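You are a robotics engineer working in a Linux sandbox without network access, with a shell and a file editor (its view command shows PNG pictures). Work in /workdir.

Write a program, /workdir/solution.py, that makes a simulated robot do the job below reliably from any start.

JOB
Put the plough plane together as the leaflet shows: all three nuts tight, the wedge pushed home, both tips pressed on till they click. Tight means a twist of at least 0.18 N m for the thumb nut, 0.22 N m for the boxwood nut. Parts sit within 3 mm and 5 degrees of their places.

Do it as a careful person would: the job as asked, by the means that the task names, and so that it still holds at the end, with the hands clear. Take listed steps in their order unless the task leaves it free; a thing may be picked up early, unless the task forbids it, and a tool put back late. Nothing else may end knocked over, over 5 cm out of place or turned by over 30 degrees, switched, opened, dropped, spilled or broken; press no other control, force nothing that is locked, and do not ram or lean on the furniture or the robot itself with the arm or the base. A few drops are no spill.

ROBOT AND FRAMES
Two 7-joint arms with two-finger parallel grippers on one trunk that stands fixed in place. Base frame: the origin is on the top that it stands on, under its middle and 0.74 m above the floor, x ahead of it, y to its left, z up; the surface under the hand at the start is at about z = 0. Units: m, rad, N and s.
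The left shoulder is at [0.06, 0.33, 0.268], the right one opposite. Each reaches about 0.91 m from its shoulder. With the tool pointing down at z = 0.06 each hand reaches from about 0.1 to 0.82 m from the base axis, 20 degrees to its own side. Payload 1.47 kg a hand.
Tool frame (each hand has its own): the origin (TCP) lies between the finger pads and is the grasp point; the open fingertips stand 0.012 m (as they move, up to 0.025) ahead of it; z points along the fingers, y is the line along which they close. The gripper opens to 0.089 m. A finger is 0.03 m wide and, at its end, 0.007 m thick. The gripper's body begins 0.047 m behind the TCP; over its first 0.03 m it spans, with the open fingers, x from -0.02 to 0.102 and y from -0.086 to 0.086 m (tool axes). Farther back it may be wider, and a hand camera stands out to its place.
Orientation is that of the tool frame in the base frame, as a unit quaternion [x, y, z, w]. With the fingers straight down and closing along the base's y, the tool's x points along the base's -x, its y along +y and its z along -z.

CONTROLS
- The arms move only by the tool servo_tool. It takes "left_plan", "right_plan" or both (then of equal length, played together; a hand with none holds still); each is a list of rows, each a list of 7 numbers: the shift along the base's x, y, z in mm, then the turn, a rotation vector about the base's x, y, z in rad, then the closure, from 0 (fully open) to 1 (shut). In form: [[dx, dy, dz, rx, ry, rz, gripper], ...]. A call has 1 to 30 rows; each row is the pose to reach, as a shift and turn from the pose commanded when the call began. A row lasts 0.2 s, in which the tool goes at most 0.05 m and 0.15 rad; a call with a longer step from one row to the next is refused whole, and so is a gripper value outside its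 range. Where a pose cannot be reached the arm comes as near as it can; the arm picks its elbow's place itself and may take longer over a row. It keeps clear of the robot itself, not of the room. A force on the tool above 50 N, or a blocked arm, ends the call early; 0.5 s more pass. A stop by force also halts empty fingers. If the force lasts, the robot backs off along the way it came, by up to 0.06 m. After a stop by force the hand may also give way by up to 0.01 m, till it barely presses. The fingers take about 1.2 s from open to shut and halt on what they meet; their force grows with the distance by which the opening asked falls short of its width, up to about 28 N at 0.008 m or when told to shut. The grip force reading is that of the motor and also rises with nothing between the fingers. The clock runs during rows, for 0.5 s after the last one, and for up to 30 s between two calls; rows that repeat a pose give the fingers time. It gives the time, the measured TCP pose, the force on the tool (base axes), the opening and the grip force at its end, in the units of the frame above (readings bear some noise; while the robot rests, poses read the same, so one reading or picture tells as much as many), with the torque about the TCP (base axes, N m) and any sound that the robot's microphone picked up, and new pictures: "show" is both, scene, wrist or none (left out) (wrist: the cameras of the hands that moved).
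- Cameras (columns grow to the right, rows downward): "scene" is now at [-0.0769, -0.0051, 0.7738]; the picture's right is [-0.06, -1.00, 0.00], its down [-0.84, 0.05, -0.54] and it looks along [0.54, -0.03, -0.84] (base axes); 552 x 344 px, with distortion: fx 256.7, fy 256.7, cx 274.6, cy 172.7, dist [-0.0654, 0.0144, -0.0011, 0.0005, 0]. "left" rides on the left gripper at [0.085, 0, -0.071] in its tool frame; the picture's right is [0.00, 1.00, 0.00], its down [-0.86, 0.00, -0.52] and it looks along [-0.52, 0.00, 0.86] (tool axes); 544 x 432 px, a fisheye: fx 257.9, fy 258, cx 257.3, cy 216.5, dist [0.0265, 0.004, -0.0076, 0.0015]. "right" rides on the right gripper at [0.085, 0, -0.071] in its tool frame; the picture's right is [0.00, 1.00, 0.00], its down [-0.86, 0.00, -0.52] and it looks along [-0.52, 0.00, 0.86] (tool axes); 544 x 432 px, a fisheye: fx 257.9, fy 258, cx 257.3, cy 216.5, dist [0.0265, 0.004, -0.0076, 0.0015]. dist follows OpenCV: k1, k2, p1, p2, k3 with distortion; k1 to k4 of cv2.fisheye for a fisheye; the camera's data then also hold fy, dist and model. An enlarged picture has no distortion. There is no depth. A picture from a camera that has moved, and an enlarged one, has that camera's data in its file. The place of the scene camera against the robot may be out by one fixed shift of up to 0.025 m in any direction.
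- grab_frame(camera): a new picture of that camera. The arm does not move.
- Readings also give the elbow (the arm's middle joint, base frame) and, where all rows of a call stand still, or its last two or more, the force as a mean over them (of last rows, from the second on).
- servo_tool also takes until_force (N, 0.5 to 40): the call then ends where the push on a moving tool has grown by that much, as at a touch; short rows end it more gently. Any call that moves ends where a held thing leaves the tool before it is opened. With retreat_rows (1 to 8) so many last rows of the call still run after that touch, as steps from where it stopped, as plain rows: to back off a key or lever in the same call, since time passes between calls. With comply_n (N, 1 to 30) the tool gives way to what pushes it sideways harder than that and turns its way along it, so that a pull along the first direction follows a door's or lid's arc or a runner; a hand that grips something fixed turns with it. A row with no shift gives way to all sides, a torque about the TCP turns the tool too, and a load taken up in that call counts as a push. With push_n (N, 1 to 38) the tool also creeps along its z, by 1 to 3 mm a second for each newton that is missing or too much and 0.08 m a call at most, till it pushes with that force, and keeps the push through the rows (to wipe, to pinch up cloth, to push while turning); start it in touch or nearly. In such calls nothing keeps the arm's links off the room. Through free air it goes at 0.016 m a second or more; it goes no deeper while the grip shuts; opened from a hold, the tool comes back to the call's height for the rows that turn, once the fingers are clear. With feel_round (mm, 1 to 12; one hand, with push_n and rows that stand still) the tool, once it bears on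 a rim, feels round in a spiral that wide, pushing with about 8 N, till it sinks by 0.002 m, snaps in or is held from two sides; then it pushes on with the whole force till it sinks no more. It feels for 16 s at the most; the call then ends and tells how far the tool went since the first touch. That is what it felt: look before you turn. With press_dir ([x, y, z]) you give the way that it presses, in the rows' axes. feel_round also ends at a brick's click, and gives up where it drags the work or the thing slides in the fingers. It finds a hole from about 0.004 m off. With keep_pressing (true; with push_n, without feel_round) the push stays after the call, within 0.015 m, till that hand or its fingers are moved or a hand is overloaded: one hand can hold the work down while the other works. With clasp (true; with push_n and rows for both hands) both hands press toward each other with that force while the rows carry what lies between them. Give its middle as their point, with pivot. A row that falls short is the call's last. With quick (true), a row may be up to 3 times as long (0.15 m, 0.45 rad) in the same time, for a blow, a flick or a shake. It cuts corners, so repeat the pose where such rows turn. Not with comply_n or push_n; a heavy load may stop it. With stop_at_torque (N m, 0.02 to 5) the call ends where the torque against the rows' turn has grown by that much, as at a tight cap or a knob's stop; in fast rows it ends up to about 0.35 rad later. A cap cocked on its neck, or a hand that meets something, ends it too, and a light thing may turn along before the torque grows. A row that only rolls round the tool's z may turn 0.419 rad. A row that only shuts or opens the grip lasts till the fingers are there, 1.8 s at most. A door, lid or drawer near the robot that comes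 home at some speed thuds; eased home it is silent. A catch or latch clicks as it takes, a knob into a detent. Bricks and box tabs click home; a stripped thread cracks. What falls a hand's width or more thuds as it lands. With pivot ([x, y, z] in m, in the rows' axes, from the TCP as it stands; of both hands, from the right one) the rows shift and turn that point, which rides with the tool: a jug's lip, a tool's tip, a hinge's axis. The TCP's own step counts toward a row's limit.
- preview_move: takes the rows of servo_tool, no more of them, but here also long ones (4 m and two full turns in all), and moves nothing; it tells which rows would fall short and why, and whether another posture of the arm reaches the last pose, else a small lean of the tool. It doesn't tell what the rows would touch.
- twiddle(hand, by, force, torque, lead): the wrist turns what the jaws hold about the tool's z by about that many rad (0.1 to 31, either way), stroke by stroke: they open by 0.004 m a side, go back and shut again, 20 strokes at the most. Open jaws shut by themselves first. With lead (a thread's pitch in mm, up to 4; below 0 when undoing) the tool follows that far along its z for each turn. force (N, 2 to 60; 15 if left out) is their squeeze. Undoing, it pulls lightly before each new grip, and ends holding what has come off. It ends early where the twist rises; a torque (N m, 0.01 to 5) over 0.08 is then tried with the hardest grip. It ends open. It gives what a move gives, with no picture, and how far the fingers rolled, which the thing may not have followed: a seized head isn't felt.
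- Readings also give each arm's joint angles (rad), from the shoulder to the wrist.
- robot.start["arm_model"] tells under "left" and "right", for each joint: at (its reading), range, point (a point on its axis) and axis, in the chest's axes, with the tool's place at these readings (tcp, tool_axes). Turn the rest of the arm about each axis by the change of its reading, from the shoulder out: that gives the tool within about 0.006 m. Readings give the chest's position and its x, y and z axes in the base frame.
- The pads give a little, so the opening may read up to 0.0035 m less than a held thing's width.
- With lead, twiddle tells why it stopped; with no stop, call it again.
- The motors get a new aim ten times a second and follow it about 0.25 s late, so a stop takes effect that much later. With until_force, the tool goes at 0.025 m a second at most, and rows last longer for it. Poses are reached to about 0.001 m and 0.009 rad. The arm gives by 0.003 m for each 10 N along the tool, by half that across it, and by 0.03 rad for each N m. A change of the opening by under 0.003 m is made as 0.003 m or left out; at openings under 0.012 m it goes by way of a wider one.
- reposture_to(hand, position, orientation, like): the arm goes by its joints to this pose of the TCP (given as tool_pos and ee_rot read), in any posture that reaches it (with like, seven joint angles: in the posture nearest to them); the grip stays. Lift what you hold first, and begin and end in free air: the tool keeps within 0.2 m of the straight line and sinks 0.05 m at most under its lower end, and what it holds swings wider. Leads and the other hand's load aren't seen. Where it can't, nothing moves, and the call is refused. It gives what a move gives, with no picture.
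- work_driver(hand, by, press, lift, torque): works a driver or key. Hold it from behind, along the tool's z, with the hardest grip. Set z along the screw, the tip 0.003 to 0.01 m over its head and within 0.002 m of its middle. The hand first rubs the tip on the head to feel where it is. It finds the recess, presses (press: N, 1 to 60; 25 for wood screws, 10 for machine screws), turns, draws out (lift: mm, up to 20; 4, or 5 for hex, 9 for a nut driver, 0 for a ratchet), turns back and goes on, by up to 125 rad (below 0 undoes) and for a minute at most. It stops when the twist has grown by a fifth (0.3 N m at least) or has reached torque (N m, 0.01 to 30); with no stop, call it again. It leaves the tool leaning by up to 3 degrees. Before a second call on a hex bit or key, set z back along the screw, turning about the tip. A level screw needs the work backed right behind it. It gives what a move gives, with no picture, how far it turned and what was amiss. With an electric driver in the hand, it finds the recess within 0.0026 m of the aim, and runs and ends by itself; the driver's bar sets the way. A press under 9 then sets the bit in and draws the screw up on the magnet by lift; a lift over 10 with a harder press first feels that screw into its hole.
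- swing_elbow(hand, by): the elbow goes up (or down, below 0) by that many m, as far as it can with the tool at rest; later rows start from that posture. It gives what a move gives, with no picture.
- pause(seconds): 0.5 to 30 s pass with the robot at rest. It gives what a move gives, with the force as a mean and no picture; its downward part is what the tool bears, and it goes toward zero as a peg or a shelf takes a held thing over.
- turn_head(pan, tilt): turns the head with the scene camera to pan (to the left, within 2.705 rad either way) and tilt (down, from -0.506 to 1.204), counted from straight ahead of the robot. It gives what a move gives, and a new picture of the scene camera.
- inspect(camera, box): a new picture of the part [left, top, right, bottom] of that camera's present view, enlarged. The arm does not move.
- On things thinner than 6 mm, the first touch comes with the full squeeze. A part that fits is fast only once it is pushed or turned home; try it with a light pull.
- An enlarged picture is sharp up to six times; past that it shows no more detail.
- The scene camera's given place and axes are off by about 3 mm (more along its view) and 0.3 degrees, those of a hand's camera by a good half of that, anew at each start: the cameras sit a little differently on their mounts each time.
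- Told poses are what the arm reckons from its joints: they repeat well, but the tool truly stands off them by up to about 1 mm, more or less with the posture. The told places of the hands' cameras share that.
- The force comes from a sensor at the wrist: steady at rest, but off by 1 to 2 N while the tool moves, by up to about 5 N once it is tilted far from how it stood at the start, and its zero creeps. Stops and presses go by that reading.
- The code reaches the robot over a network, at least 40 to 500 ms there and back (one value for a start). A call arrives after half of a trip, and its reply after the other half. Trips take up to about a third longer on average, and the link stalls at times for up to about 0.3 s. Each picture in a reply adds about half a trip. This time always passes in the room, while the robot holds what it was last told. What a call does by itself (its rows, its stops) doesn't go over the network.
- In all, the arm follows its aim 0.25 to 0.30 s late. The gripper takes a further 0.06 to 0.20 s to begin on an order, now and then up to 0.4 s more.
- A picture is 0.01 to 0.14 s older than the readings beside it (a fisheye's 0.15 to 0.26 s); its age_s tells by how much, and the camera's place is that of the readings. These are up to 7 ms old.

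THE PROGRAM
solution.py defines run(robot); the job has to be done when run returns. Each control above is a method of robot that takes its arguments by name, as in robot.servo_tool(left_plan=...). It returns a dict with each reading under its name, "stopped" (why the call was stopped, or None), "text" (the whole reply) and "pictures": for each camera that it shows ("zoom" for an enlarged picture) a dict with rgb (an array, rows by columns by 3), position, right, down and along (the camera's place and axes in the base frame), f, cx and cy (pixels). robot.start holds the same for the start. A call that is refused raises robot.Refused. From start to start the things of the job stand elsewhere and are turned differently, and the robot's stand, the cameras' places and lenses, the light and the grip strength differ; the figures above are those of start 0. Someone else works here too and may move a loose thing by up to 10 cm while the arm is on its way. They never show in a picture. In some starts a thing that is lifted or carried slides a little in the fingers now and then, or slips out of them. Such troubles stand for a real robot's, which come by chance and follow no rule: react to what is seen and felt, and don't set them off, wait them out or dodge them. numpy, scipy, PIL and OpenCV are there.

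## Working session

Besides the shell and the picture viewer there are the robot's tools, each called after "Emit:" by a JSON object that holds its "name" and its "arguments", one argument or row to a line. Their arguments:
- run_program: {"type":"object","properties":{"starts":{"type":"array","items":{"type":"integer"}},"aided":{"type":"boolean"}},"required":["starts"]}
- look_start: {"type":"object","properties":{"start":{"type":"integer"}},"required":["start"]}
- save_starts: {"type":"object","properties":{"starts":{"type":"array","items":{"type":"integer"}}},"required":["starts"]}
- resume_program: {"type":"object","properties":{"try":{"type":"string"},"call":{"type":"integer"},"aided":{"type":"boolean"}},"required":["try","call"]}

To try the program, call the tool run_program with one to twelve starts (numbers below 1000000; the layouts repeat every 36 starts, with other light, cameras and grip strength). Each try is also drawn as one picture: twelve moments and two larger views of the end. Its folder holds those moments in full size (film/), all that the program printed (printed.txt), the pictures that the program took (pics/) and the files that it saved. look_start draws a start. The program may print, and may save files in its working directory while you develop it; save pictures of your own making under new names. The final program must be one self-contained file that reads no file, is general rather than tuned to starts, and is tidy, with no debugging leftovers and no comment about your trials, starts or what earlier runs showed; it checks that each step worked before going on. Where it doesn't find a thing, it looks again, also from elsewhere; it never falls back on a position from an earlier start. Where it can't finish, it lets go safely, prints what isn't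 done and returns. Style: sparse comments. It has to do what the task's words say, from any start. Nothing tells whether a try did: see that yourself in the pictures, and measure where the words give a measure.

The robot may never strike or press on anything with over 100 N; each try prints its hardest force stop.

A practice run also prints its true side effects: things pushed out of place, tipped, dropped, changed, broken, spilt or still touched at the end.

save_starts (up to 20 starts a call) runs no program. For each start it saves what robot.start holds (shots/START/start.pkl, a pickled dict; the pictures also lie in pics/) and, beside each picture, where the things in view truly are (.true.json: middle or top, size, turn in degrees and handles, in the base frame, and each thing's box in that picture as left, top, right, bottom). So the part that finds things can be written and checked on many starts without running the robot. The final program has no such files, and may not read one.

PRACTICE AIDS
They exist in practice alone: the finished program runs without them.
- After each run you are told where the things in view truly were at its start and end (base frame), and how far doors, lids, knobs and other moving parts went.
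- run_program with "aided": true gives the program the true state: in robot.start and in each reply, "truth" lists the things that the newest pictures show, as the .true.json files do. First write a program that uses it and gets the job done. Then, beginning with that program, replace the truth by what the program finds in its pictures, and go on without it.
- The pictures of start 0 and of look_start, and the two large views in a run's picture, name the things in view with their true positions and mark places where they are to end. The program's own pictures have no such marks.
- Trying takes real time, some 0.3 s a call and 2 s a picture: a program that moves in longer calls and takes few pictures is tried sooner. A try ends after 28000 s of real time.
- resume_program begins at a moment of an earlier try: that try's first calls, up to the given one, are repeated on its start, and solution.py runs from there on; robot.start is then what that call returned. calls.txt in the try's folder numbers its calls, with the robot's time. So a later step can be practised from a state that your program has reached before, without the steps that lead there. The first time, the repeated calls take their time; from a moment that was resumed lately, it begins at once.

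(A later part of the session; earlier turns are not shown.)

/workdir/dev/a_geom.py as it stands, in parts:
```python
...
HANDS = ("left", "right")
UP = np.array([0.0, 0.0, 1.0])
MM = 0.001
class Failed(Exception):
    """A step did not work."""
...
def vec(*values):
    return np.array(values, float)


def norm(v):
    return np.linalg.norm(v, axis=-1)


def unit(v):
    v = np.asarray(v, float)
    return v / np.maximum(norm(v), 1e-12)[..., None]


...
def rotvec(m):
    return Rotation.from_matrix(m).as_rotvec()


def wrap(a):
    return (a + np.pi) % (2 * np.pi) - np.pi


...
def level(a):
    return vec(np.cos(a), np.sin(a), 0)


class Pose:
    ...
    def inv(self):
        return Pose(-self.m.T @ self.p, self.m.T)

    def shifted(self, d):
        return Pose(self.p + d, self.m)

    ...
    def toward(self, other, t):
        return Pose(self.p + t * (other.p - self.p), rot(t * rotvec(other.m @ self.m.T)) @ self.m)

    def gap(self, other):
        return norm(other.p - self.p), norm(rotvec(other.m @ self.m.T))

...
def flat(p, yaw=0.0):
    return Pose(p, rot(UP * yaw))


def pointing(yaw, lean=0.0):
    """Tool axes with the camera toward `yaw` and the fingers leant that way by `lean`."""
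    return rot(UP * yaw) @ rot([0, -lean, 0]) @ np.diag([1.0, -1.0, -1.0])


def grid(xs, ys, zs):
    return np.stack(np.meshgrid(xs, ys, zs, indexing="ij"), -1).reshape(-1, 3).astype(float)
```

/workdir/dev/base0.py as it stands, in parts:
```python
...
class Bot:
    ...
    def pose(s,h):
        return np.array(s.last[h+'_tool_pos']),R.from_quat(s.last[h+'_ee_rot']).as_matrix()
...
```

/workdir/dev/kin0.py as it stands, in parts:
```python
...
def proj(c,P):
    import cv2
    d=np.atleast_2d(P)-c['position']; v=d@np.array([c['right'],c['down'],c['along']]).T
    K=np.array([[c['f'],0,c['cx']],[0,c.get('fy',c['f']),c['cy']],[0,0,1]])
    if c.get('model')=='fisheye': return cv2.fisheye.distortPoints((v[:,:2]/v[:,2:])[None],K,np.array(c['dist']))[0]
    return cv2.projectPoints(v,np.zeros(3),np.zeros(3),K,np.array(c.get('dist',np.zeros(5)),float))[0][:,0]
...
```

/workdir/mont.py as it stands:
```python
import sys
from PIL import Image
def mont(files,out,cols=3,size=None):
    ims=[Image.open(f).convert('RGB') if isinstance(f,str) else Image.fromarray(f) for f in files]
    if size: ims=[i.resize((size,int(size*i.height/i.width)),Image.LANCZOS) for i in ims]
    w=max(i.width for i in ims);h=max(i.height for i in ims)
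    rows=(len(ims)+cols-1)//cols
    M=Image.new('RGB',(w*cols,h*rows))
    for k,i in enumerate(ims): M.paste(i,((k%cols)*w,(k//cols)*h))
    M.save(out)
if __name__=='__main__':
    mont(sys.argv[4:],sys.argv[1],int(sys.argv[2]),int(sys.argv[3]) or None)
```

```bash
cd /workdir; cat > dev/b_arm.py <<'E'


# ---------------------------------------------------------------- the robot's body and the room

OPEN = 0.089


def finger_reach(width):
    """How far the fingertips stand ahead of the TCP at this opening."""
    side = 0.0355 - (OPEN - width) / 2
    return np.sqrt(0.055 ** 2 - side ** 2) - 0.030


def hand_balls(width):
    """The gripper as rows of x, y, z, radius in the tool frame."""
    tip, half = finger_reach(width), width / 2
    groups = [(grid([-.0115, -.004, .004, .0115], [-half - .0035, half + .0035], tip - vec(.0035, .010)), .0035),
              (grid([-.010, 0, .010], [-half - .005, half + .005], tip - vec(.018, .028)), .0055),
              (grid([-.008, .008], [-half - .008, half + .008], tip - vec(.040, .052)), .008),
              (grid([0], [-half - .022, half + .022], [tip - .062]), .020),
              (grid([0], [-.04, .04], [-.08]), .026),
              (grid([0], [-.02, .02], [-.085, -.12]), .038),
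              (grid([.05], [0], [-.10]), .02),
              (grid([.087], [0], [-.082]), .024)]
    return np.vstack([np.c_[p, np.full(len(p), r)] for p, r in groups])


class Arm:
    """Kinematics of one arm, for many postures at once."""

    def __init__(self, model, chest, side):
        self.at = np.array(model["at"])
        self.low, self.high = np.array(model["range"]).T
        self.points = np.array(model["point"]) + chest
        self.axes = unit(model["axis"])
        self.cross = np.array([np.cross(a, np.eye(3)).T for a in self.axes])
        self.tool = Pose(np.array(model["tcp"]) + chest, Rotation.from_matrix(np.array(model["tool_axes"]).T).as_matrix())
        self.side = side
        self.shoulder, top, elbow, wrist, flange = self.points[[1, 2, 3, 4, 6]]
        out = self.axes * side
        upper = unit(top - self.shoulder)
        fore = self.axes[4] * np.sign(self.axes[4] @ (wrist - elbow))
        knee = wrist - fore * (fore @ (wrist - elbow))
        z = self.tool.m[:, 2]
        s = self.shoulder
        balls = [(0, s - .22 * UP, .07), (0, s - .14 * UP, .055), (0, s - .07 * UP, .06), (1, s, .062),
                 (2, s - .08 * out[1], .06), (2, s - .05 * out[1] + .09 * upper, .06), (2, s + .17 * upper, .052),
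                 (3, s + .22 * upper + .03 * out[3], .052), (3, elbow + .075 * out[3], .055), (4, elbow, .055),
                 (4, knee, .055), (4, knee + .07 * fore, .05), (4, knee + .14 * fore, .048),
                 (5, knee + .2 * fore + .015 * out[5], .046), (5, knee + .27 * fore + .045 * out[5], .04),
                 (5, wrist + .04 * out[5], .048), (6, wrist, .048), (6, flange - .10 * z, .052),
                 (6, flange - .05 * z, .045), (6, flange, .043)]
        self.links = [b[0] for b in balls]
        self.centres = np.array([b[1] for b in balls])
        self.radii = np.array([b[2] for b in balls])

    def frames(self, q):
        a = np.atleast_2d(q) - self.at
        k = self.cross
        turns = np.eye(3) + np.sin(a)[..., None, None] * k + (1 - np.cos(a))[..., None, None] * (k @ k)
        shifts = self.points - np.einsum("njab,jb->nja", turns, self.points)
        m, t = [np.tile(np.eye(3), (len(a), 1, 1))], [np.zeros((len(a), 3))]
        for j in range(7):
            t.append(t[-1] + np.einsum("nab,nb->na", m[-1], shifts[:, j]))
            m.append(m[-1] @ turns[:, j])
        return np.stack(m, 1), np.stack(t, 1)

    def forward(self, q):
        m, t = self.frames(q)
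        return m[:, 7] @ self.tool.p + t[:, 7], m[:, 7] @ self.tool.m

    def solve(self, q, p, m, steps=25, hold=()):
        """Least-change inverse kinematics, as the servo does it; the joints in `hold` stay."""
        q = np.array(np.atleast_2d(q), float)
        for step in range(steps + 1):
            fm, ft = self.frames(q)
            here = fm[:, 7] @ self.tool.p + ft[:, 7]
            turn = Rotation.from_matrix(m @ (fm[:, 7] @ self.tool.m).transpose(0, 2, 1)).as_rotvec()
            miss = np.c_[p - here, 0.3 * turn]
            if step == steps or norm(miss).max() < 2e-4:
                return q, norm(miss)
            axes = np.einsum("njab,jb->nja", fm[:, :7], self.axes)
            origins = np.einsum("njab,jb->nja", fm[:, :7], self.points) + ft[:, :7]
            jac = np.concatenate([np.cross(axes, here[:, None] - origins), 0.3 * axes], 2)
            jac[:, list(hold)] = 0
            dq = (jac @ np.linalg.solve(jac.transpose(0, 2, 1) @ jac + 1e-4 * np.eye(6), miss[..., None]))[..., 0]
            q += dq / np.maximum(1, np.abs(dq).max(1, keepdims=True) / 0.4)

    def postures(self, poses, swivel=0.0):
        """Elbow-up postures for these poses, and which of them are sound."""
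        p, m = np.array([x.p for x in poses]), np.array([x.m for x in poses])
        d = p - 0.2 * m[:, :, 2] - self.shoulder
        bearing = np.arctan2(d[:, 1], d[:, 0])
        q = np.tile(vec(0, 0.2, 0, 2.0, 0, 1.0, 0), (len(p), 1))
        q[:, 0] = -self.side * bearing - 0.8 * swivel
        q[:, 2] = swivel
        q[:, 6] = -self.side * wrap(bearing - np.arctan2(m[:, 1, 0] + m[:, 0, 1], m[:, 0, 0] - m[:, 1, 1]))
        q, miss = self.solve(q, p, m, hold=[2])
        q[:, 6] = wrap(q[:, 6])
        return q, (miss < 1e-3) & self.within(q)

    def within(self, q):
        return ((q > self.low + 0.06) & (q < self.high - 0.06)).all(-1) & (q[..., 3] > 0.62)

    def balls(self, q):
        m, t = self.frames(q)
        return np.einsum("nkab,kb->nka", m[:, self.links], self.centres) + t[:, self.links]


def box_distance(points, pose, low, high):
    d = pose.inv()(points)
    d = np.maximum(np.array(low) - d, d - np.array(high))
    return norm(np.maximum(d, 0)) + np.minimum(d.max(-1), 0)


def rod_distance(points, a, b, radius):
    a, b = np.array(a, float), np.array(b, float)
    t = np.clip((points - a) @ (b - a) / ((b - a) @ (b - a)), 0, 1)
    return norm(points - a - t[..., None] * (b - a)) - radius


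def drum_distance(points, centre, radius, height):
    d = points - centre
    d = np.stack([norm(d[..., :2]) - radius, d[..., 2] - height], -1)
    return norm(np.maximum(d, 0)) + np.minimum(d.max(-1), 0)
E
cat > /tmp/t.py <<'E'
import sys,pickle,time; sys.path.insert(0,'dev'); sys.path.insert(0,'.')
exec(open('dev/a_geom.py').read()+open('dev/b_arm.py').read())
from kin0 import proj,ray,onz
from mont import mont
np.set_printoptions(precision=3,suppress=True,linewidth=200)
d=pickle.load(open('shots/30/start.pkl','rb'))
K={h:Arm(d['arm_model'][h],np.array(d['chest position']),s) for h,s in(('left',1),('right',-1))}
for h in K:
    t=time.time()
    P=[Pose([0.45,0,0.1],pointing(y,l)) for y,l in ((0,0),(1,0),(-1,0),(0,0.5),(3,0))]+[Pose([0.86,0,0.03],pointing(-0.39*K[h].side,0.9))]
    q,ok=K[h].postures(P); print(q,ok,time.time()-t)
    print(K[h].postures(P,0.5))
q={'left':[0.349, -0.515, -0.052, 2.185, -0.026, 1.464, -2.838],'right':[1.433, -0.445, -0.866, 2.124, -0.344, 1.33, -2.438]}
ims=[]
for n in ('h1','h5','h7','h4'):
    c=pickle.load(open(f'runs/007_start30/{n}.pkl','rb')); im=cv2.resize(c['rgb'],None,fx=1.2,fy=1.2)
    for h in K:
        p,m=K[h].forward(q[h]); hb=hand_balls(OPEN)
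        for p,r in list(zip(K[h].balls(q[h])[0],K[h].radii))+list(zip(hb[:,:3]@m[0].T+p[0],hb[:,3])):
            v=p-c['position']
            if v@c['along']<0.5*np.linalg.norm(v): continue
            a=unit(np.cross(v,[0.3,0.2,1]));b=unit(np.cross(v,a));t=np.linspace(0,6.283,24)
            uv=proj(c,p+r*(np.cos(t)[:,None]*a+np.sin(t)[:,None]*b))
            cv2.polylines(im,[np.int32(uv*1.2)],True,(255,0,0),1)
    ims.append(im)
mont(ims,'/tmp/m1.png',2)
print((K['left'].balls(q['left'])[0][:,1]+K['left'].radii).max())
E
python3 /tmp/t.py
```

```text
[[ 0.702  0.3    0.     2.05   0.     0.791  0.702]
 [ 0.702  0.3    0.     2.05   0.     0.791  1.702]
 [ 0.703  0.3    0.     2.05   0.     0.791 -0.297]
 [ 0.751  0.188  0.     2.317 -0.937  0.418  1.58 ]
 [ 0.702  0.3    0.     2.051  0.     0.791 -2.581]
 [ 0.391  1.453  0.     0.71  -0.008  0.079  0.009]] [ True  True  True  True  True  True] 0.004393577575683594
(array([[ 0.229,  0.34 ,  0.5  ,  2.045, -0.223,  0.808,  0.86 ],
       [ 0.229,  0.34 ,  0.5  ,  2.046, -0.223,  0.807,  1.86 ],
       [ 0.229,  0.34 ,  0.5  ,  2.046, -0.223,  0.808, -0.14 ],
       [ 0.266,  0.218,  0.5  ,  2.299, -1.067,  0.498,  1.66 ],
       [ 0.229,  0.34 ,  0.5  ,  2.046, -0.223,  0.807, -2.423],
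       [ 0.199,  1.54 ,  0.5  ,  0.588, -1.003,  0.214,  0.494]]), array([ True,  True,  True,  True,  True, False]))
[[ 0.702  0.3    0.     2.05  -0.     0.791  0.702]
 [ 0.702  0.3    0.     2.051 -0.     0.791 -0.297]
 [ 0.702  0.3    0.     2.05  -0.     0.791  1.702]
 [ 0.751  0.188  0.     2.317 -0.937  0.418  1.58 ]
 [ 0.702  0.3    0.     2.051 -0.     0.791 -2.298]
 [ 0.391  1.452  0.     0.711 -0.008  0.079  0.008]] [ True  True  True  True  True  True] 0.003789663314819336
(array([[ 0.229,  0.34 ,  0.5  ,  2.046, -0.223,  0.808,  0.86 ],
       [ 0.229,  0.34 ,  0.5  ,  2.046, -0.223,  0.807, -0.14 ],
       [ 0.229,  0.34 ,  0.5  ,  2.046, -0.223,  0.808,  1.86 ],
       [ 0.266,  0.217,  0.5  ,  2.3  , -1.067,  0.498,  1.66 ],
       [ 0.229,  0.339,  0.5  ,  2.046, -0.223,  0.807, -2.14 ],
       [ 0.199,  1.539,  0.5  ,  0.59 , -1.005,  0.213,  0.496]]), array([ True,  True,  True,  True,  True, False]))
0.49284789840778903
```

View /tmp/m1.png

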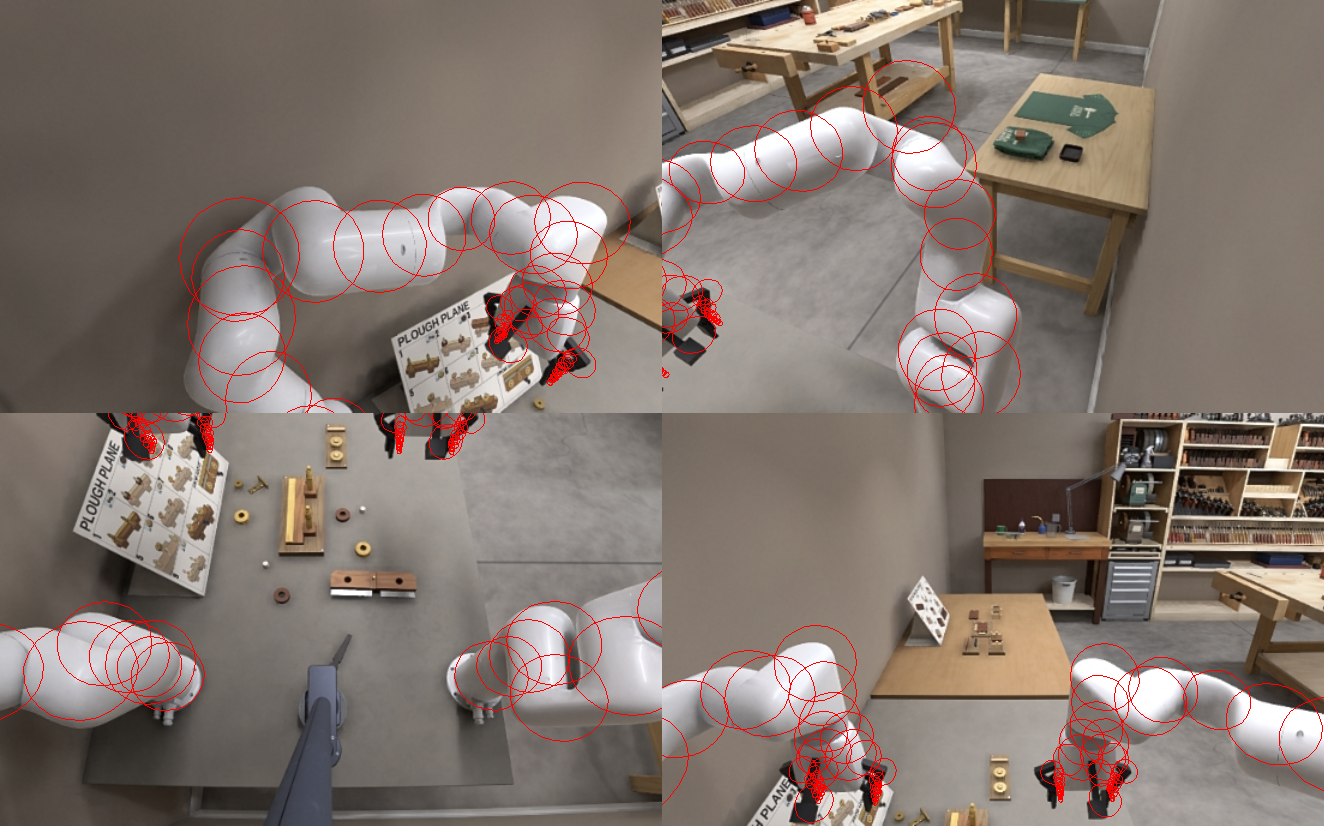

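```bash
cd /workdir; cat > dev/c_rig.py <<'E'


class Room:
    """What the arms have to keep clear of."""

    def __init__(self):
        self.fence = self.rack = self.leaflet = None
        self.built = False
        self.loose = []

    def far_things(self, points):
        d = [rod_distance(points, [0, 0, 0], [0, 0, .05], .052), rod_distance(points, [.075, 0, .105], [-.05, 0, .07], .032),
             rod_distance(points, [.02, 0, .11], [-.12, 0, .8], .028), points[..., 0] + 0.28]
        if self.fence is not None:
            d.append(WALL - self.fence.inv()(points)[..., 1])
        if self.leaflet is not None:
            x, y, z = np.moveaxis(self.leaflet.inv()(points), -1, 0)
            slope = -y * np.cos(LEAFLET_LEAN) + z * np.sin(LEAFLET_LEAN)
            face = np.stack([np.abs(x) - .21, slope, z - .267], -1)
            d.append(norm(np.maximum(face, 0)) + np.minimum(face.max(-1), 0))
        return np.min(d, 0)

    def near_things(self, points, skip=None):
        d = [points[..., 2]]
        if self.fence is not None:
            d += [box_distance(points, self.fence, low, high) for low, high in FENCE_BOXES]
            d += [drum_distance(points, self.fence([x, 0, 0]), .009, ARM_TOP + .01) for x in (-ARM_X, ARM_X)]
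            if self.built:
                d.append(box_distance(points, self.fence, [-.1, -.035, 0], [.1, .035, .105]))
        if self.rack is not None and skip != "rack":
            d.append(box_distance(points, self.rack, *RACK_BOX))
        d += [part.distance(points) for part in self.loose if part is not skip]
        return np.min(d, 0)


class Rig:
    """The robot, with moves that are checked against the room before they are made."""

    def __init__(self, robot):
        self.robot = robot
        self.state = robot.start
        chest = np.array(self.state["chest position"])
        self.arms = {h: Arm(self.state["arm_model"][h], chest, side) for h, side in zip(HANDS, (1, -1))}
        self.room = Room()
        self.closure = {h: 0.0 for h in HANDS}
        self.load = {h: np.zeros((0, 4)) for h in HANDS}

    def call(self, name, **arguments):
        try:
            reply = getattr(self.robot, name)(**arguments)
        except self.robot.Refused as refusal:
            raise Failed(f"{name} was refused: {refusal}")
        if "left_tool_pos" in reply:
            self.state = reply
        debug_call(self, name, arguments, reply)  #DBG
        return reply

    def pose(self, h):
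        return Pose(self.state[h + "_tool_pos"], Rotation.from_quat(self.state[h + "_ee_rot"]).as_matrix())

    def joints(self, h):
        return np.array(self.state[h + "_joint angles"])

    def width(self, h):
        return self.state[h + "_grip_width"]

    def force(self, h):
        return np.array(self.state[h + "_force"])

    def rows(self, h, poses):
        here = self.pose(h)
        return [[*map(float, (x.p - here.p) / MM), *map(float, rotvec(x.m @ here.m.T)), self.closure[h]] for x in poses]

    def follow(self, h, poses, **options):
        while poses:
            here = self.pose(h)
            count = next((i for i, x in enumerate(poses[:30]) if here.gap(x)[1] > 2.8), 30)
            lead = steps(here, poses[0], 0.048, 0.145)
            batch, poses = (lead + poses[1:count])[:30], (lead + poses[1:count])[30:] + poses[count:]
            reply = self.call("servo_tool", **{h + "_plan": self.rows(h, batch)}, **options)
            if reply["stopped"]:
                break
        return reply

    def move(self, h, goal, step=0.04, rest=0, **options):
        return self.follow(h, steps(self.pose(h), goal, step) + [goal] * rest, **options)

    def shift(self, h, by, **options):
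        return self.move(h, self.pose(h).shifted(by), **options)

    def grip(self, h, width):
        self.closure[h] = float(np.clip(1 - width / OPEN, 0, 1))
        return self.move(h, self.pose(h))

    def hand_points(self, h, p, m, width=None):
        balls = np.vstack([hand_balls(self.width(h) if width is None else width), self.load[h]])
        return np.einsum("nab,kb->nka", m, balls[:, :3]) + p[:, None], balls[:, 3]

    def body(self, h):
        here = self.pose(h)
        points, radii = self.hand_points(h, here.p[None], here.m[None])
        return np.vstack([self.arms[h].balls(self.joints(h))[0], points[0]]), np.r_[self.arms[h].radii, radii]

    def clearance(self, h, q, width=None, other=True):
        """Least room to spare for each posture, leaving out the small things that the fingers work among."""
        arm = self.arms[h]
        links = arm.balls(q)
        hand, radii = self.hand_points(h, *arm.forward(q), width)
        points, radii = np.concatenate([links[:, 4:], hand], 1), np.r_[arm.radii[4:], radii]
        room = [(self.room.far_things(points) - radii).min(1),
                (self.room.near_things(links[:, 7:]) - arm.radii[7:]).min(1)]
        outer = 12
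        own = norm(points[:, outer:, None] - links[:, None, :7]) - radii[outer:, None] - arm.radii[:7]
        room.append(own.min((1, 2)))
        centres, sizes = self.body(opposite(h))
        big = sizes > 0.007 if other else np.arange(len(sizes)) < 4
        room.append((norm(points[:, :, None] - centres[big]) - radii[:, None] - sizes[big]).min((1, 2)) - 0.01)
        return np.min(room, 0)

    def hand_clearance(self, h, p, m, width=None, skip=None):
        points, radii = self.hand_points(h, p, m, width)
        return (self.room.near_things(points, skip) - radii).min(1)

    def trace(self, h, q, poses):
        """The postures that the servo would pass through, or None if it would fall short."""
        arm, out = self.arms[h], []
        for x in poses:
            new, miss = arm.solve(q, x.p, x.m[None], steps=5)
            if miss[0] > 1e-3 or not arm.within(new)[0] or np.abs(new - q).max() > 0.6:
                return None
            q = new
            out.append(new[0])
        return np.array(out)

    def safe(self, h, q, margin=0.012):
        if q is None:
            return False
        now = self.clearance(h, self.joints(h))[0]
        return self.clearance(h, q).min() >= min(margin, now - 0.002)

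    def raised(self, h, pose, height):
        """The pose lifted until hand and load are this high, drawn in if the arm is stretched."""
        points, radii = self.hand_points(h, pose.p[None], pose.m[None])
        lifted = pose.shifted(UP * max(0.0, height - (points[0, :, 2] - radii).min()))
        inward = unit((self.arms[h].shoulder - pose.p) * [1, 1, 0])
        options = [lifted.shifted(inward * d) for d in (0, .015, .03, .06, .1)]
        return options[int(np.argmax(self.arms[h].postures(options)[1]))]

    def plan(self, h, goal, then=()):
        """Legs that lead clear of everything to the goal, in a posture that also allows the poses in `then`."""
        arm, here, q0 = self.arms[h], self.pose(h), self.joints(h)
        sequel = [x for a, b in zip([goal, *then], then) for x in steps(a, b, 0.03)]
        if here.gap(goal)[0] < 0.05 and here.gap(goal)[1] < 0.5 and norm((goal.p - here.p)[:2]) < 0.03:
            path = steps(here, goal)
            if self.safe(h, self.trace(h, q0, path + sequel)):
                return [("servo", path)]
        for by_joints in (False, True):
            for height in (0.065, 0.145, 0.22, 0.30):
                start, end = self.raised(h, here, height), self.raised(h, goal, height)
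                rise, fall = steps(here, start), steps(end, goal)
                first = self.trace(h, q0, rise)
                if not self.safe(h, first):
                    continue
                for swivel in (0.0, 0.45, -0.45, 0.9) if by_joints else (0.0,):
                    q1, sound = arm.postures([end], swivel)
                    if not sound[0]:
                        continue
                    sweep = np.linspace(first[-1], q1[0], 60)
                    p, m = arm.forward(sweep)
                    if by_joints:
                        if (self.hand_clearance(h, p, m).min() > 0.04 and self.safe(h, sweep, 0.015)
                                and self.safe(h, self.trace(h, q1, fall + sequel))):
                            return [("servo", rise), ("joints", end, q1[0]), ("servo", fall)]
                        continue
                    t = np.linspace(0, 1, len(p))[:, None]
                    p += (1 - t) * (start.p - p[0])
                    for track in (start.p + t * (end.p - start.p), p):
                        track[:, 2] = np.maximum(track[:, 2], start.p[2] + t[:, 0] * (end.p[2] - start.p[2]))
                        if self.hand_clearance(h, track, m).min() < 0.02:
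                            continue
                        path = rise + thinned([Pose(a, b) for a, b in zip(track, m)]) + fall
                        q = self.trace(h, q0, path + sequel)
                        if self.safe(h, q) and abs(q[len(path) - 1, 2]) < 0.9:
                            return [("servo", path)]
        return None

    def travel(self, h, goal, then=()):
        for _ in range(3):
            legs = self.plan(h, goal, then)
            if legs is None:
                raise Failed(f"the {h} arm has no clear way")
            for kind, *leg in legs:
                if kind == "servo":
                    reply = self.follow(h, leg[0])
                else:
                    reply = self.call("reposture_to", hand=h, position=leg[0].p.tolist(), like=leg[1].tolist(),
                                      orientation=Rotation.from_matrix(leg[0].m).as_quat().tolist())
                if reply["stopped"]:
                    break
            off, angle = self.pose(h).gap(goal)
            if off < 0.004 and angle < 0.03:
                return
        raise Failed(f"the {h} hand did not arrive")


def opposite(h):
    return HANDS[h == "left"]


def steps(a, b, step=0.045, turn=0.135):
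    off, angle = a.gap(b)
    n = int(np.ceil(max(off / step, angle / turn, 1e-6)))
    return [a.toward(b, i / n) for i in range(1, n + 1)]


def thinned(poses):
    """The same path in even steps that each fit one row."""
    cost = np.cumsum([0] + [max(np.array(a.gap(b)) / (0.044, 0.132)) + 1e-9 for a, b in zip(poses, poses[1:])])
    marks = np.interp(np.linspace(0, cost[-1], int(cost[-1]) + 2)[1:], cost, np.arange(len(poses)))
    return [poses[min(int(t), len(poses) - 2)].toward(poses[min(int(t), len(poses) - 2) + 1], t - min(int(t), len(poses) - 2))
            for t in marks]
E
cat > dev/dbg.py <<'E'

import pickle as _pk, time as _tm
from PIL import Image as _Im
np.set_printoptions(precision=4, suppress=True, linewidth=200)
_LOG=open('log.txt','w')
_N=[0]
def log(*a):
    print(*a,file=_LOG); _LOG.flush()
_SKIP=('left_','right_','chest','head pan','time_s','left joints allow','right joints allow')
def debug_call(rig,name,args,reply):
    _N[0]+=1
    h=args.get('hand') or args.get('camera') or ('left' if 'left_plan' in args else 'right')
    a={k:(len(v) if k.endswith('plan') else np.round(v,3).tolist() if isinstance(v,list) else v) for k,v in args.items()}
    extra=[l for l in reply['text'].split('\n') if not l.startswith(_SKIP)]
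    s=''
    if h in HANDS and h+'_tool_pos' in reply:
        s=f"p{reply[h+'_tool_pos']} F{reply[h+'_force']} T{reply[h+'_ft_torque']} w{reply[h+'_grip_width']} g{reply[h+'_finger_force']}"
    log(f"  #{_N[0]} t{reply.get('time_s')} {name} {a} {s}",*extra)
def keep(name,obj):
    _pk.dump(obj,open(name+'.pkl','wb'))
def show(name,rgb):
    _Im.fromarray(rgb).save(name+'.png')
E
cat > /tmp/consts.py <<'E'
WALL=0.456;LEAFLET_LEAN=0.6;ARM_X=0.06;ARM_TOP=0.113
FENCE_BOXES=[([-.13,-.045,0],[.13,.08,.016]),([-.1,-.016,0],[.1,.06,.042])]
RACK_BOX=([-.06,-.03,0],[.1,.03,.03])
E
cat dev/a_geom.py dev/b_arm.py /tmp/consts.py dev/c_rig.py dev/dbg.py > solution.py; cat >> solution.py <<'E'
CAMP=vec(0.085,0,-0.0703)
def view(P,az,el,dist,off=0.3):
    a=np.radians(az); e=np.radians(el)
    look=-level(a)*np.cos(e)-UP*np.sin(e)
    M=pointing(a,e-np.pi/2+np.radians(31.1)-off)
    return Pose(np.array(P)-look*dist-M@CAMP,M)
def run(robot):
    g=Rig(robot); g.room.fence=flat([0.5,0.034,0],0); g.room.leaflet=flat([0.595,0.255,0],0)
    def shot(h,P,az,el,dist,size,name,off=0.3):
        try: g.travel(h,view(P,az,el,dist,off))
        except Failed as e: print(name,e); return
        x=g.pose(h); d=x.inv()(P)-CAMP; v=vec(d[1],-.8559*d[0]-.5172*d[2],-.5172*d[0]+.8559*d[2])
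        th=np.arctan2(norm(v[:2]),v[2]); uv=258*th*(1+.0265*th*th)*unit(v[:2])+[257.3,216.5]; hh=size/2/norm(d)*258
        z=g.call('inspect',camera=h,box=[max(0,int(uv[0]-hh)),max(0,int(uv[1]-hh)),min(544,int(uv[0]+hh)),min(432,int(uv[1]+hh))])['pictures']['zoom']
        show(name,z['rgb']); keep(name,z)
    h='right'
    g.travel('left',Pose([0.35,0.2,0.33],pointing(-0.5)))
    L=[0.35,0.2,0.39]
    shot(h,L,-120,10,0.33,0.24,'g_a',0.0)
    shot(h,L,-50,20,0.33,0.24,'g_b',0.0)
    g.grip('left',0.0)
    shot(h,L,-50,20,0.33,0.24,'g_c',0.0)
    g.grip('left',0.089)
    S=[0.248,-0.093,0.02]
    shot(h,S,0,35,0.2,0.22,'s_a')
    shot(h,[0.275,-0.075,0.014],0,25,0.18,0.07,'s_b')
    shot(h,[0.275,-0.075,0.014],25,25,0.18,0.07,'s_c')
    shot(h,[0.275,-0.075,0.014],-35,30,0.18,0.07,'s_d')
    shot(h,[0.275,-0.075,0.014],-9,85,0.16,0.07,'s_e',-0.45)
    shot(h,[0,0,0.1],-50,30,0.35,0.3,'m_a',0)
    shot(h,[0,0,0.1],0,40,0.35,0.3,'m_b',0)
    g.travel('right',Pose([0.35,-0.25,0.3],pointing(0.2)))
    h='left'
    W=[0.316,0.2,0.006]
    shot(h,W,-24,90,0.16,0.11,'w_a',-0.4)
    shot(h,W,-24,40,0.18,0.11,'w_b')
    shot(h,W,-114,40,0.18,0.09,'w_c')
    shot(h,W,-70,50,0.18,0.11,'w_d')
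    T=[0.626,0.165,0.008]
    shot(h,T,-60,45,0.16,0.05,'t_a')
    shot(h,T,-30,90,0.15,0.05,'t_b',-0.4)
    D=[0.785,0.079,0.009]
    shot(h,D,-20,90,0.16,0.07,'d_a',-0.1)
    shot(h,D,180,50,0.18,0.07,'d_b',0.2)
    shot(h,D,-110,50,0.18,0.07,'d_c',0.0)
    shot(h,D,-140,50,0.18,0.07,'d_d',0.0)
E
```

```text
(no output)
```

Emit:
{"name": "run_program", "arguments": {
  "starts": [33]
}}

```text
start 33: the program ran to its end; ended at 80 s after 37 calls; force stops 0; side effects: none; picture: runs/009_start33/film.png
truly, at the start (base frame, m): plough stock middle [0.248, -0.093, 0.02], turned 81.0 degrees; wedge middle [0.316, 0.2, 0.006], turned 66.0 degrees; depth stop middle [0.785, 0.079, 0.009], turned 14.0 degrees; spacer collar middle [0.407, -0.052, 0.006], turned -42.0 degrees; brass washer middle [0.695, -0.035, 0.019], turned 0.0 degrees; spacer collar middle [0.153, 0.172, 0.006], turned -154.0 degrees; brass washer middle [0.75, -0.035, 0.019], turned 0.0 degrees; thumb nut middle [0.626, 0.165, 0.008], turned 105.0 degrees; boxwood nut middle [0.346, 0.071, 0.008], turned -146.0 degrees; arm tip middle [0.569, -0.022, 0.009], turned 103.0 degrees; boxwood nut middle [0.536, 0.16, 0.008], turned 62.0 degrees; arm tip middle [0.515, -0.112, 0.009], turned 7.0 degrees; plough fence middle [0.5, 0.056, 0.061], turned 0.0 degrees; leaflet middle [0.595, 0.354, 0.133], turned -1.0 degrees
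truly, at the end (base frame, m): plough stock middle [0.169, -0.111, 0.02], turned 80.0 degrees; wedge middle [0.316, 0.2, 0.006], turned 66.0 degrees; depth stop middle [0.785, 0.079, 0.009], turned 14.0 degrees; spacer collar middle [0.407, -0.052, 0.006], turned -42.0 degrees; brass washer middle [0.695, -0.035, 0.019], turned 0.0 degrees; spacer collar middle [0.153, 0.172, 0.006], turned -154.0 degrees; brass washer middle [0.75, -0.035, 0.019], turned 0.0 degrees; thumb nut middle [0.626, 0.165, 0.008], turned 105.0 degrees; boxwood nut middle [0.346, 0.071, 0.008], turned -146.0 degrees; arm tip middle [0.569, -0.022, 0.009], turned 103.0 degrees; boxwood nut middle [0.536, 0.16, 0.008], turned 62.0 degrees; arm tip middle [0.515, -0.112, 0.009], turned 7.0 degrees; plough fence middle [0.5, 0.056, 0.061], turned 0.0 degrees; leaflet middle [0.595, 0.354, 0.133], turned -1.0 degrees
g_b the right arm has no clear way
g_c the right arm has no clear way
w_a the left arm has no clear way
d_c the left arm has no clear way
d_d the left arm has no clear way
```

```bash
cd /workdir; D=$(ls -d runs/* | tail -1); cut -c1-220 $D/log.txt | head -70
```

```text
  #1 t5.3 servo_tool {'left_plan': 23} p[0.3504, 0.1997, 0.3299] F[-0.1, 0.2, 0.2] T[-0.01, -0.02, 0.0] w0.0888 g0.0
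  #2 t6.4 servo_tool {'right_plan': 1} p[0.3397, -0.1956, 0.3648] F[0.0, 0.1, 0.1] T[-0.01, -0.01, 0.0] w0.0888 g0.1
  #3 t12.8 reposture_to {'hand': 'right', 'position': [0.242, 0.013, 0.465], 'like': [0.297, -1.026, 0.45, 2.4, 0.799, 0.95, 2.585], 'orientation': [-0.455, 0.788, 0.207, 0.358]} p[0.2419, 0.0133, 0.4647] F[-0.1, 0.1, 0.
  #4 t13.8 servo_tool {'right_plan': 1} p[0.242, 0.0124, 0.4663] F[-0.1, 0.2, 0.3] T[-0.04, -0.01, -0.03] w0.0888 g0.0
  #5 tNone inspect {'camera': 'right', 'box': [164, 121, 351, 309]}  2.66 times; it has an f, cx and cy of its own
  #6 t17.3 servo_tool {'left_plan': 1} p[0.3497, 0.1997, 0.3299] F[0.1, 0.0, 0.3] T[0.01, 0.01, -0.01] w0.0 g22.5
  #7 t20.1 servo_tool {'left_plan': 1} p[0.3498, 0.1997, 0.3298] F[-0.1, -0.4, 0.3] T[0.07, -0.01, -0.01] w0.0888 g0.1
  #8 t24.7 servo_tool {'right_plan': 19} p[0.3017, -0.0933, 0.1368] F[-0.2, 0.2, 0.2] T[-0.01, -0.04, 0.01] w0.0888 g0.1
  #9 tNone inspect {'camera': 'right', 'box': [113, 0, 398, 281]}  1.28 times; it has an f, cx and cy of its own
  #10 t26.7 servo_tool {'right_plan': 4} p[0.3301, -0.0746, 0.1123] F[0.0, -0.1, 0.1] T[0.01, -0.01, -0.03] w0.0888 g0.0
  #11 tNone inspect {'camera': 'right', 'box': [207, 88, 307, 188]}  4.84 times; it has an f, cx and cy of its own
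  #12 t28.7 servo_tool {'right_plan': 4} p[0.3254, -0.0526, 0.112] F[-0.2, 0.2, 0.1] T[-0.02, -0.04, 0.02] w0.0888 g0.1
  #13 tNone inspect {'camera': 'right', 'box': [206, 89, 306, 189]}  4.85 times; it has an f, cx and cy of its own
  #14 t32.4 servo_tool {'right_plan': 12} p[0.3123, -0.1015, 0.1166] F[-0.2, 0.0, -0.3] T[0.01, 0.01, -0.02] w0.0888 g0.0
  #15 tNone inspect {'camera': 'right', 'box': [206, 86, 307, 187]}  4.77 times; it has an f, cx and cy of its own
  #16 t37.8 servo_tool {'right_plan': 21} p[0.2914, -0.0773, 0.0631] F[-0.4, 0.1, 0.5] T[-0.01, 0.02, -0.01] w0.0888 g0.1
  #17 tNone inspect {'camera': 'right', 'box': [201, 276, 314, 389]}  3.79 times; it has an f, cx and cy of its own
  #18 t42.7 servo_tool {'right_plan': 18} p[0.1251, -0.1482, 0.2543] F[0.0, 0.1, 0.0] T[-0.01, 0.01, -0.01] w0.0888 g0.1
  #19 tNone inspect {'camera': 'right', 'box': [147, 105, 368, 327]}  2.17 times; it has an f, cx and cy of its own
  #20 t45.8 servo_tool {'right_plan': 9} p[0.1651, -0.0005, 0.2863] F[-0.1, 0.0, 0.3] T[-0.01, -0.03, 0.0] w0.0888 g0.2
  #21 tNone inspect {'camera': 'right', 'box': [145, 106, 366, 327]}  2.18 times; it has an f, cx and cy of its own
  #22 t49.0 servo_tool {'right_plan': 10} p[0.3499, -0.2504, 0.3] F[-0.3, 0.2, 0.2] T[-0.03, -0.05, 0.0] w0.0888 g0.0
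  #23 t51.6 servo_tool {'left_plan': 8} p[0.3417, 0.1895, 0.1149] F[-0.7, -0.1, 0.3] T[0.02, -0.1, -0.03] w0.0888 g0.1
  #24 tNone inspect {'camera': 'left', 'box': [179, 59, 337, 217]}  2.94 times; it has an f, cx and cy of its own
  #25 t55.6 servo_tool {'left_plan': 14} p[0.3042, 0.1741, 0.1148] F[-0.4, -0.7, -0.2] T[0.1, -0.04, -0.01] w0.0888 g0.1
  #26 tNone inspect {'camera': 'left', 'box': [192, 75, 321, 203]}  3.72 times; it has an f, cx and cy of its own
  #27 t58.5 servo_tool {'left_plan': 8} p[0.3195, 0.1926, 0.1182] F[-0.6, -0.1, -0.4] T[0.06, -0.06, -0.03] w0.0888 g0.1
  #28 tNone inspect {'camera': 'left', 'box': [179, 59, 337, 217]}  2.94 times; it has an f, cx and cy of its own
  #29 t61.7 servo_tool {'left_plan': 10} p[0.6271, 0.1614, 0.1048] F[-0.7, -0.2, 0.1] T[0.03, -0.09, -0.06] w0.0888 g0.0
  #30 tNone inspect {'camera': 'left', 'box': [215, 97, 296, 178]}  6.01 times; it has an f, cx and cy of its own
  #31 t68.7 servo_tool {'left_plan': 27} p[0.6326, 0.162, 0.0476] F[0.8, -2.3, 0.8] T[0.24, 0.16, 0.18] w0.0888 g0.1
  #32 tNone inspect {'camera': 'left', 'box': [215, 277, 301, 363]}  5.29 times; it has an f, cx and cy of its own
  #33 t73.1 servo_tool {'left_plan': 14} p[0.7609, 0.0872, 0.0623] F[0.6, -1.0, 0.5] T[0.15, 0.13, 0.06] w0.0888 g0.0
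  #34 tNone inspect {'camera': 'left', 'box': [200, 186, 313, 298]}  4.60 times; it has an f, cx and cy of its own
  #35 t78.8 servo_tool {'left_plan': 22} p[0.7726, 0.0788, 0.1096] F[0.1, -0.4, 0.1] T[0.07, 0.03, 0.01] w0.0888 g0.1
  #36 t79.9 servo_tool {'left_plan': 2} p[0.773, 0.079, 0.11] F[0.2, -0.6, 0.0] T[0.09, 0.03, 0.02] w0.0888 g0.0
  #37 tNone inspect {'camera': 'left', 'box': [207, 115, 307, 215]}  5.11 times; it has an f, cx and cy of its own
```

```bash
cd /workdir; D=runs/009_start33; python3 mont.py /tmp/m1.png 3 0 $D/g_a.png $D/s_[abe].png $D/m_*.png; python3 mont.py /tmp/m2.png 4 410 $D/w_*.png $D/t_*.png $D/d_*.png
```

```text
(no output)
```

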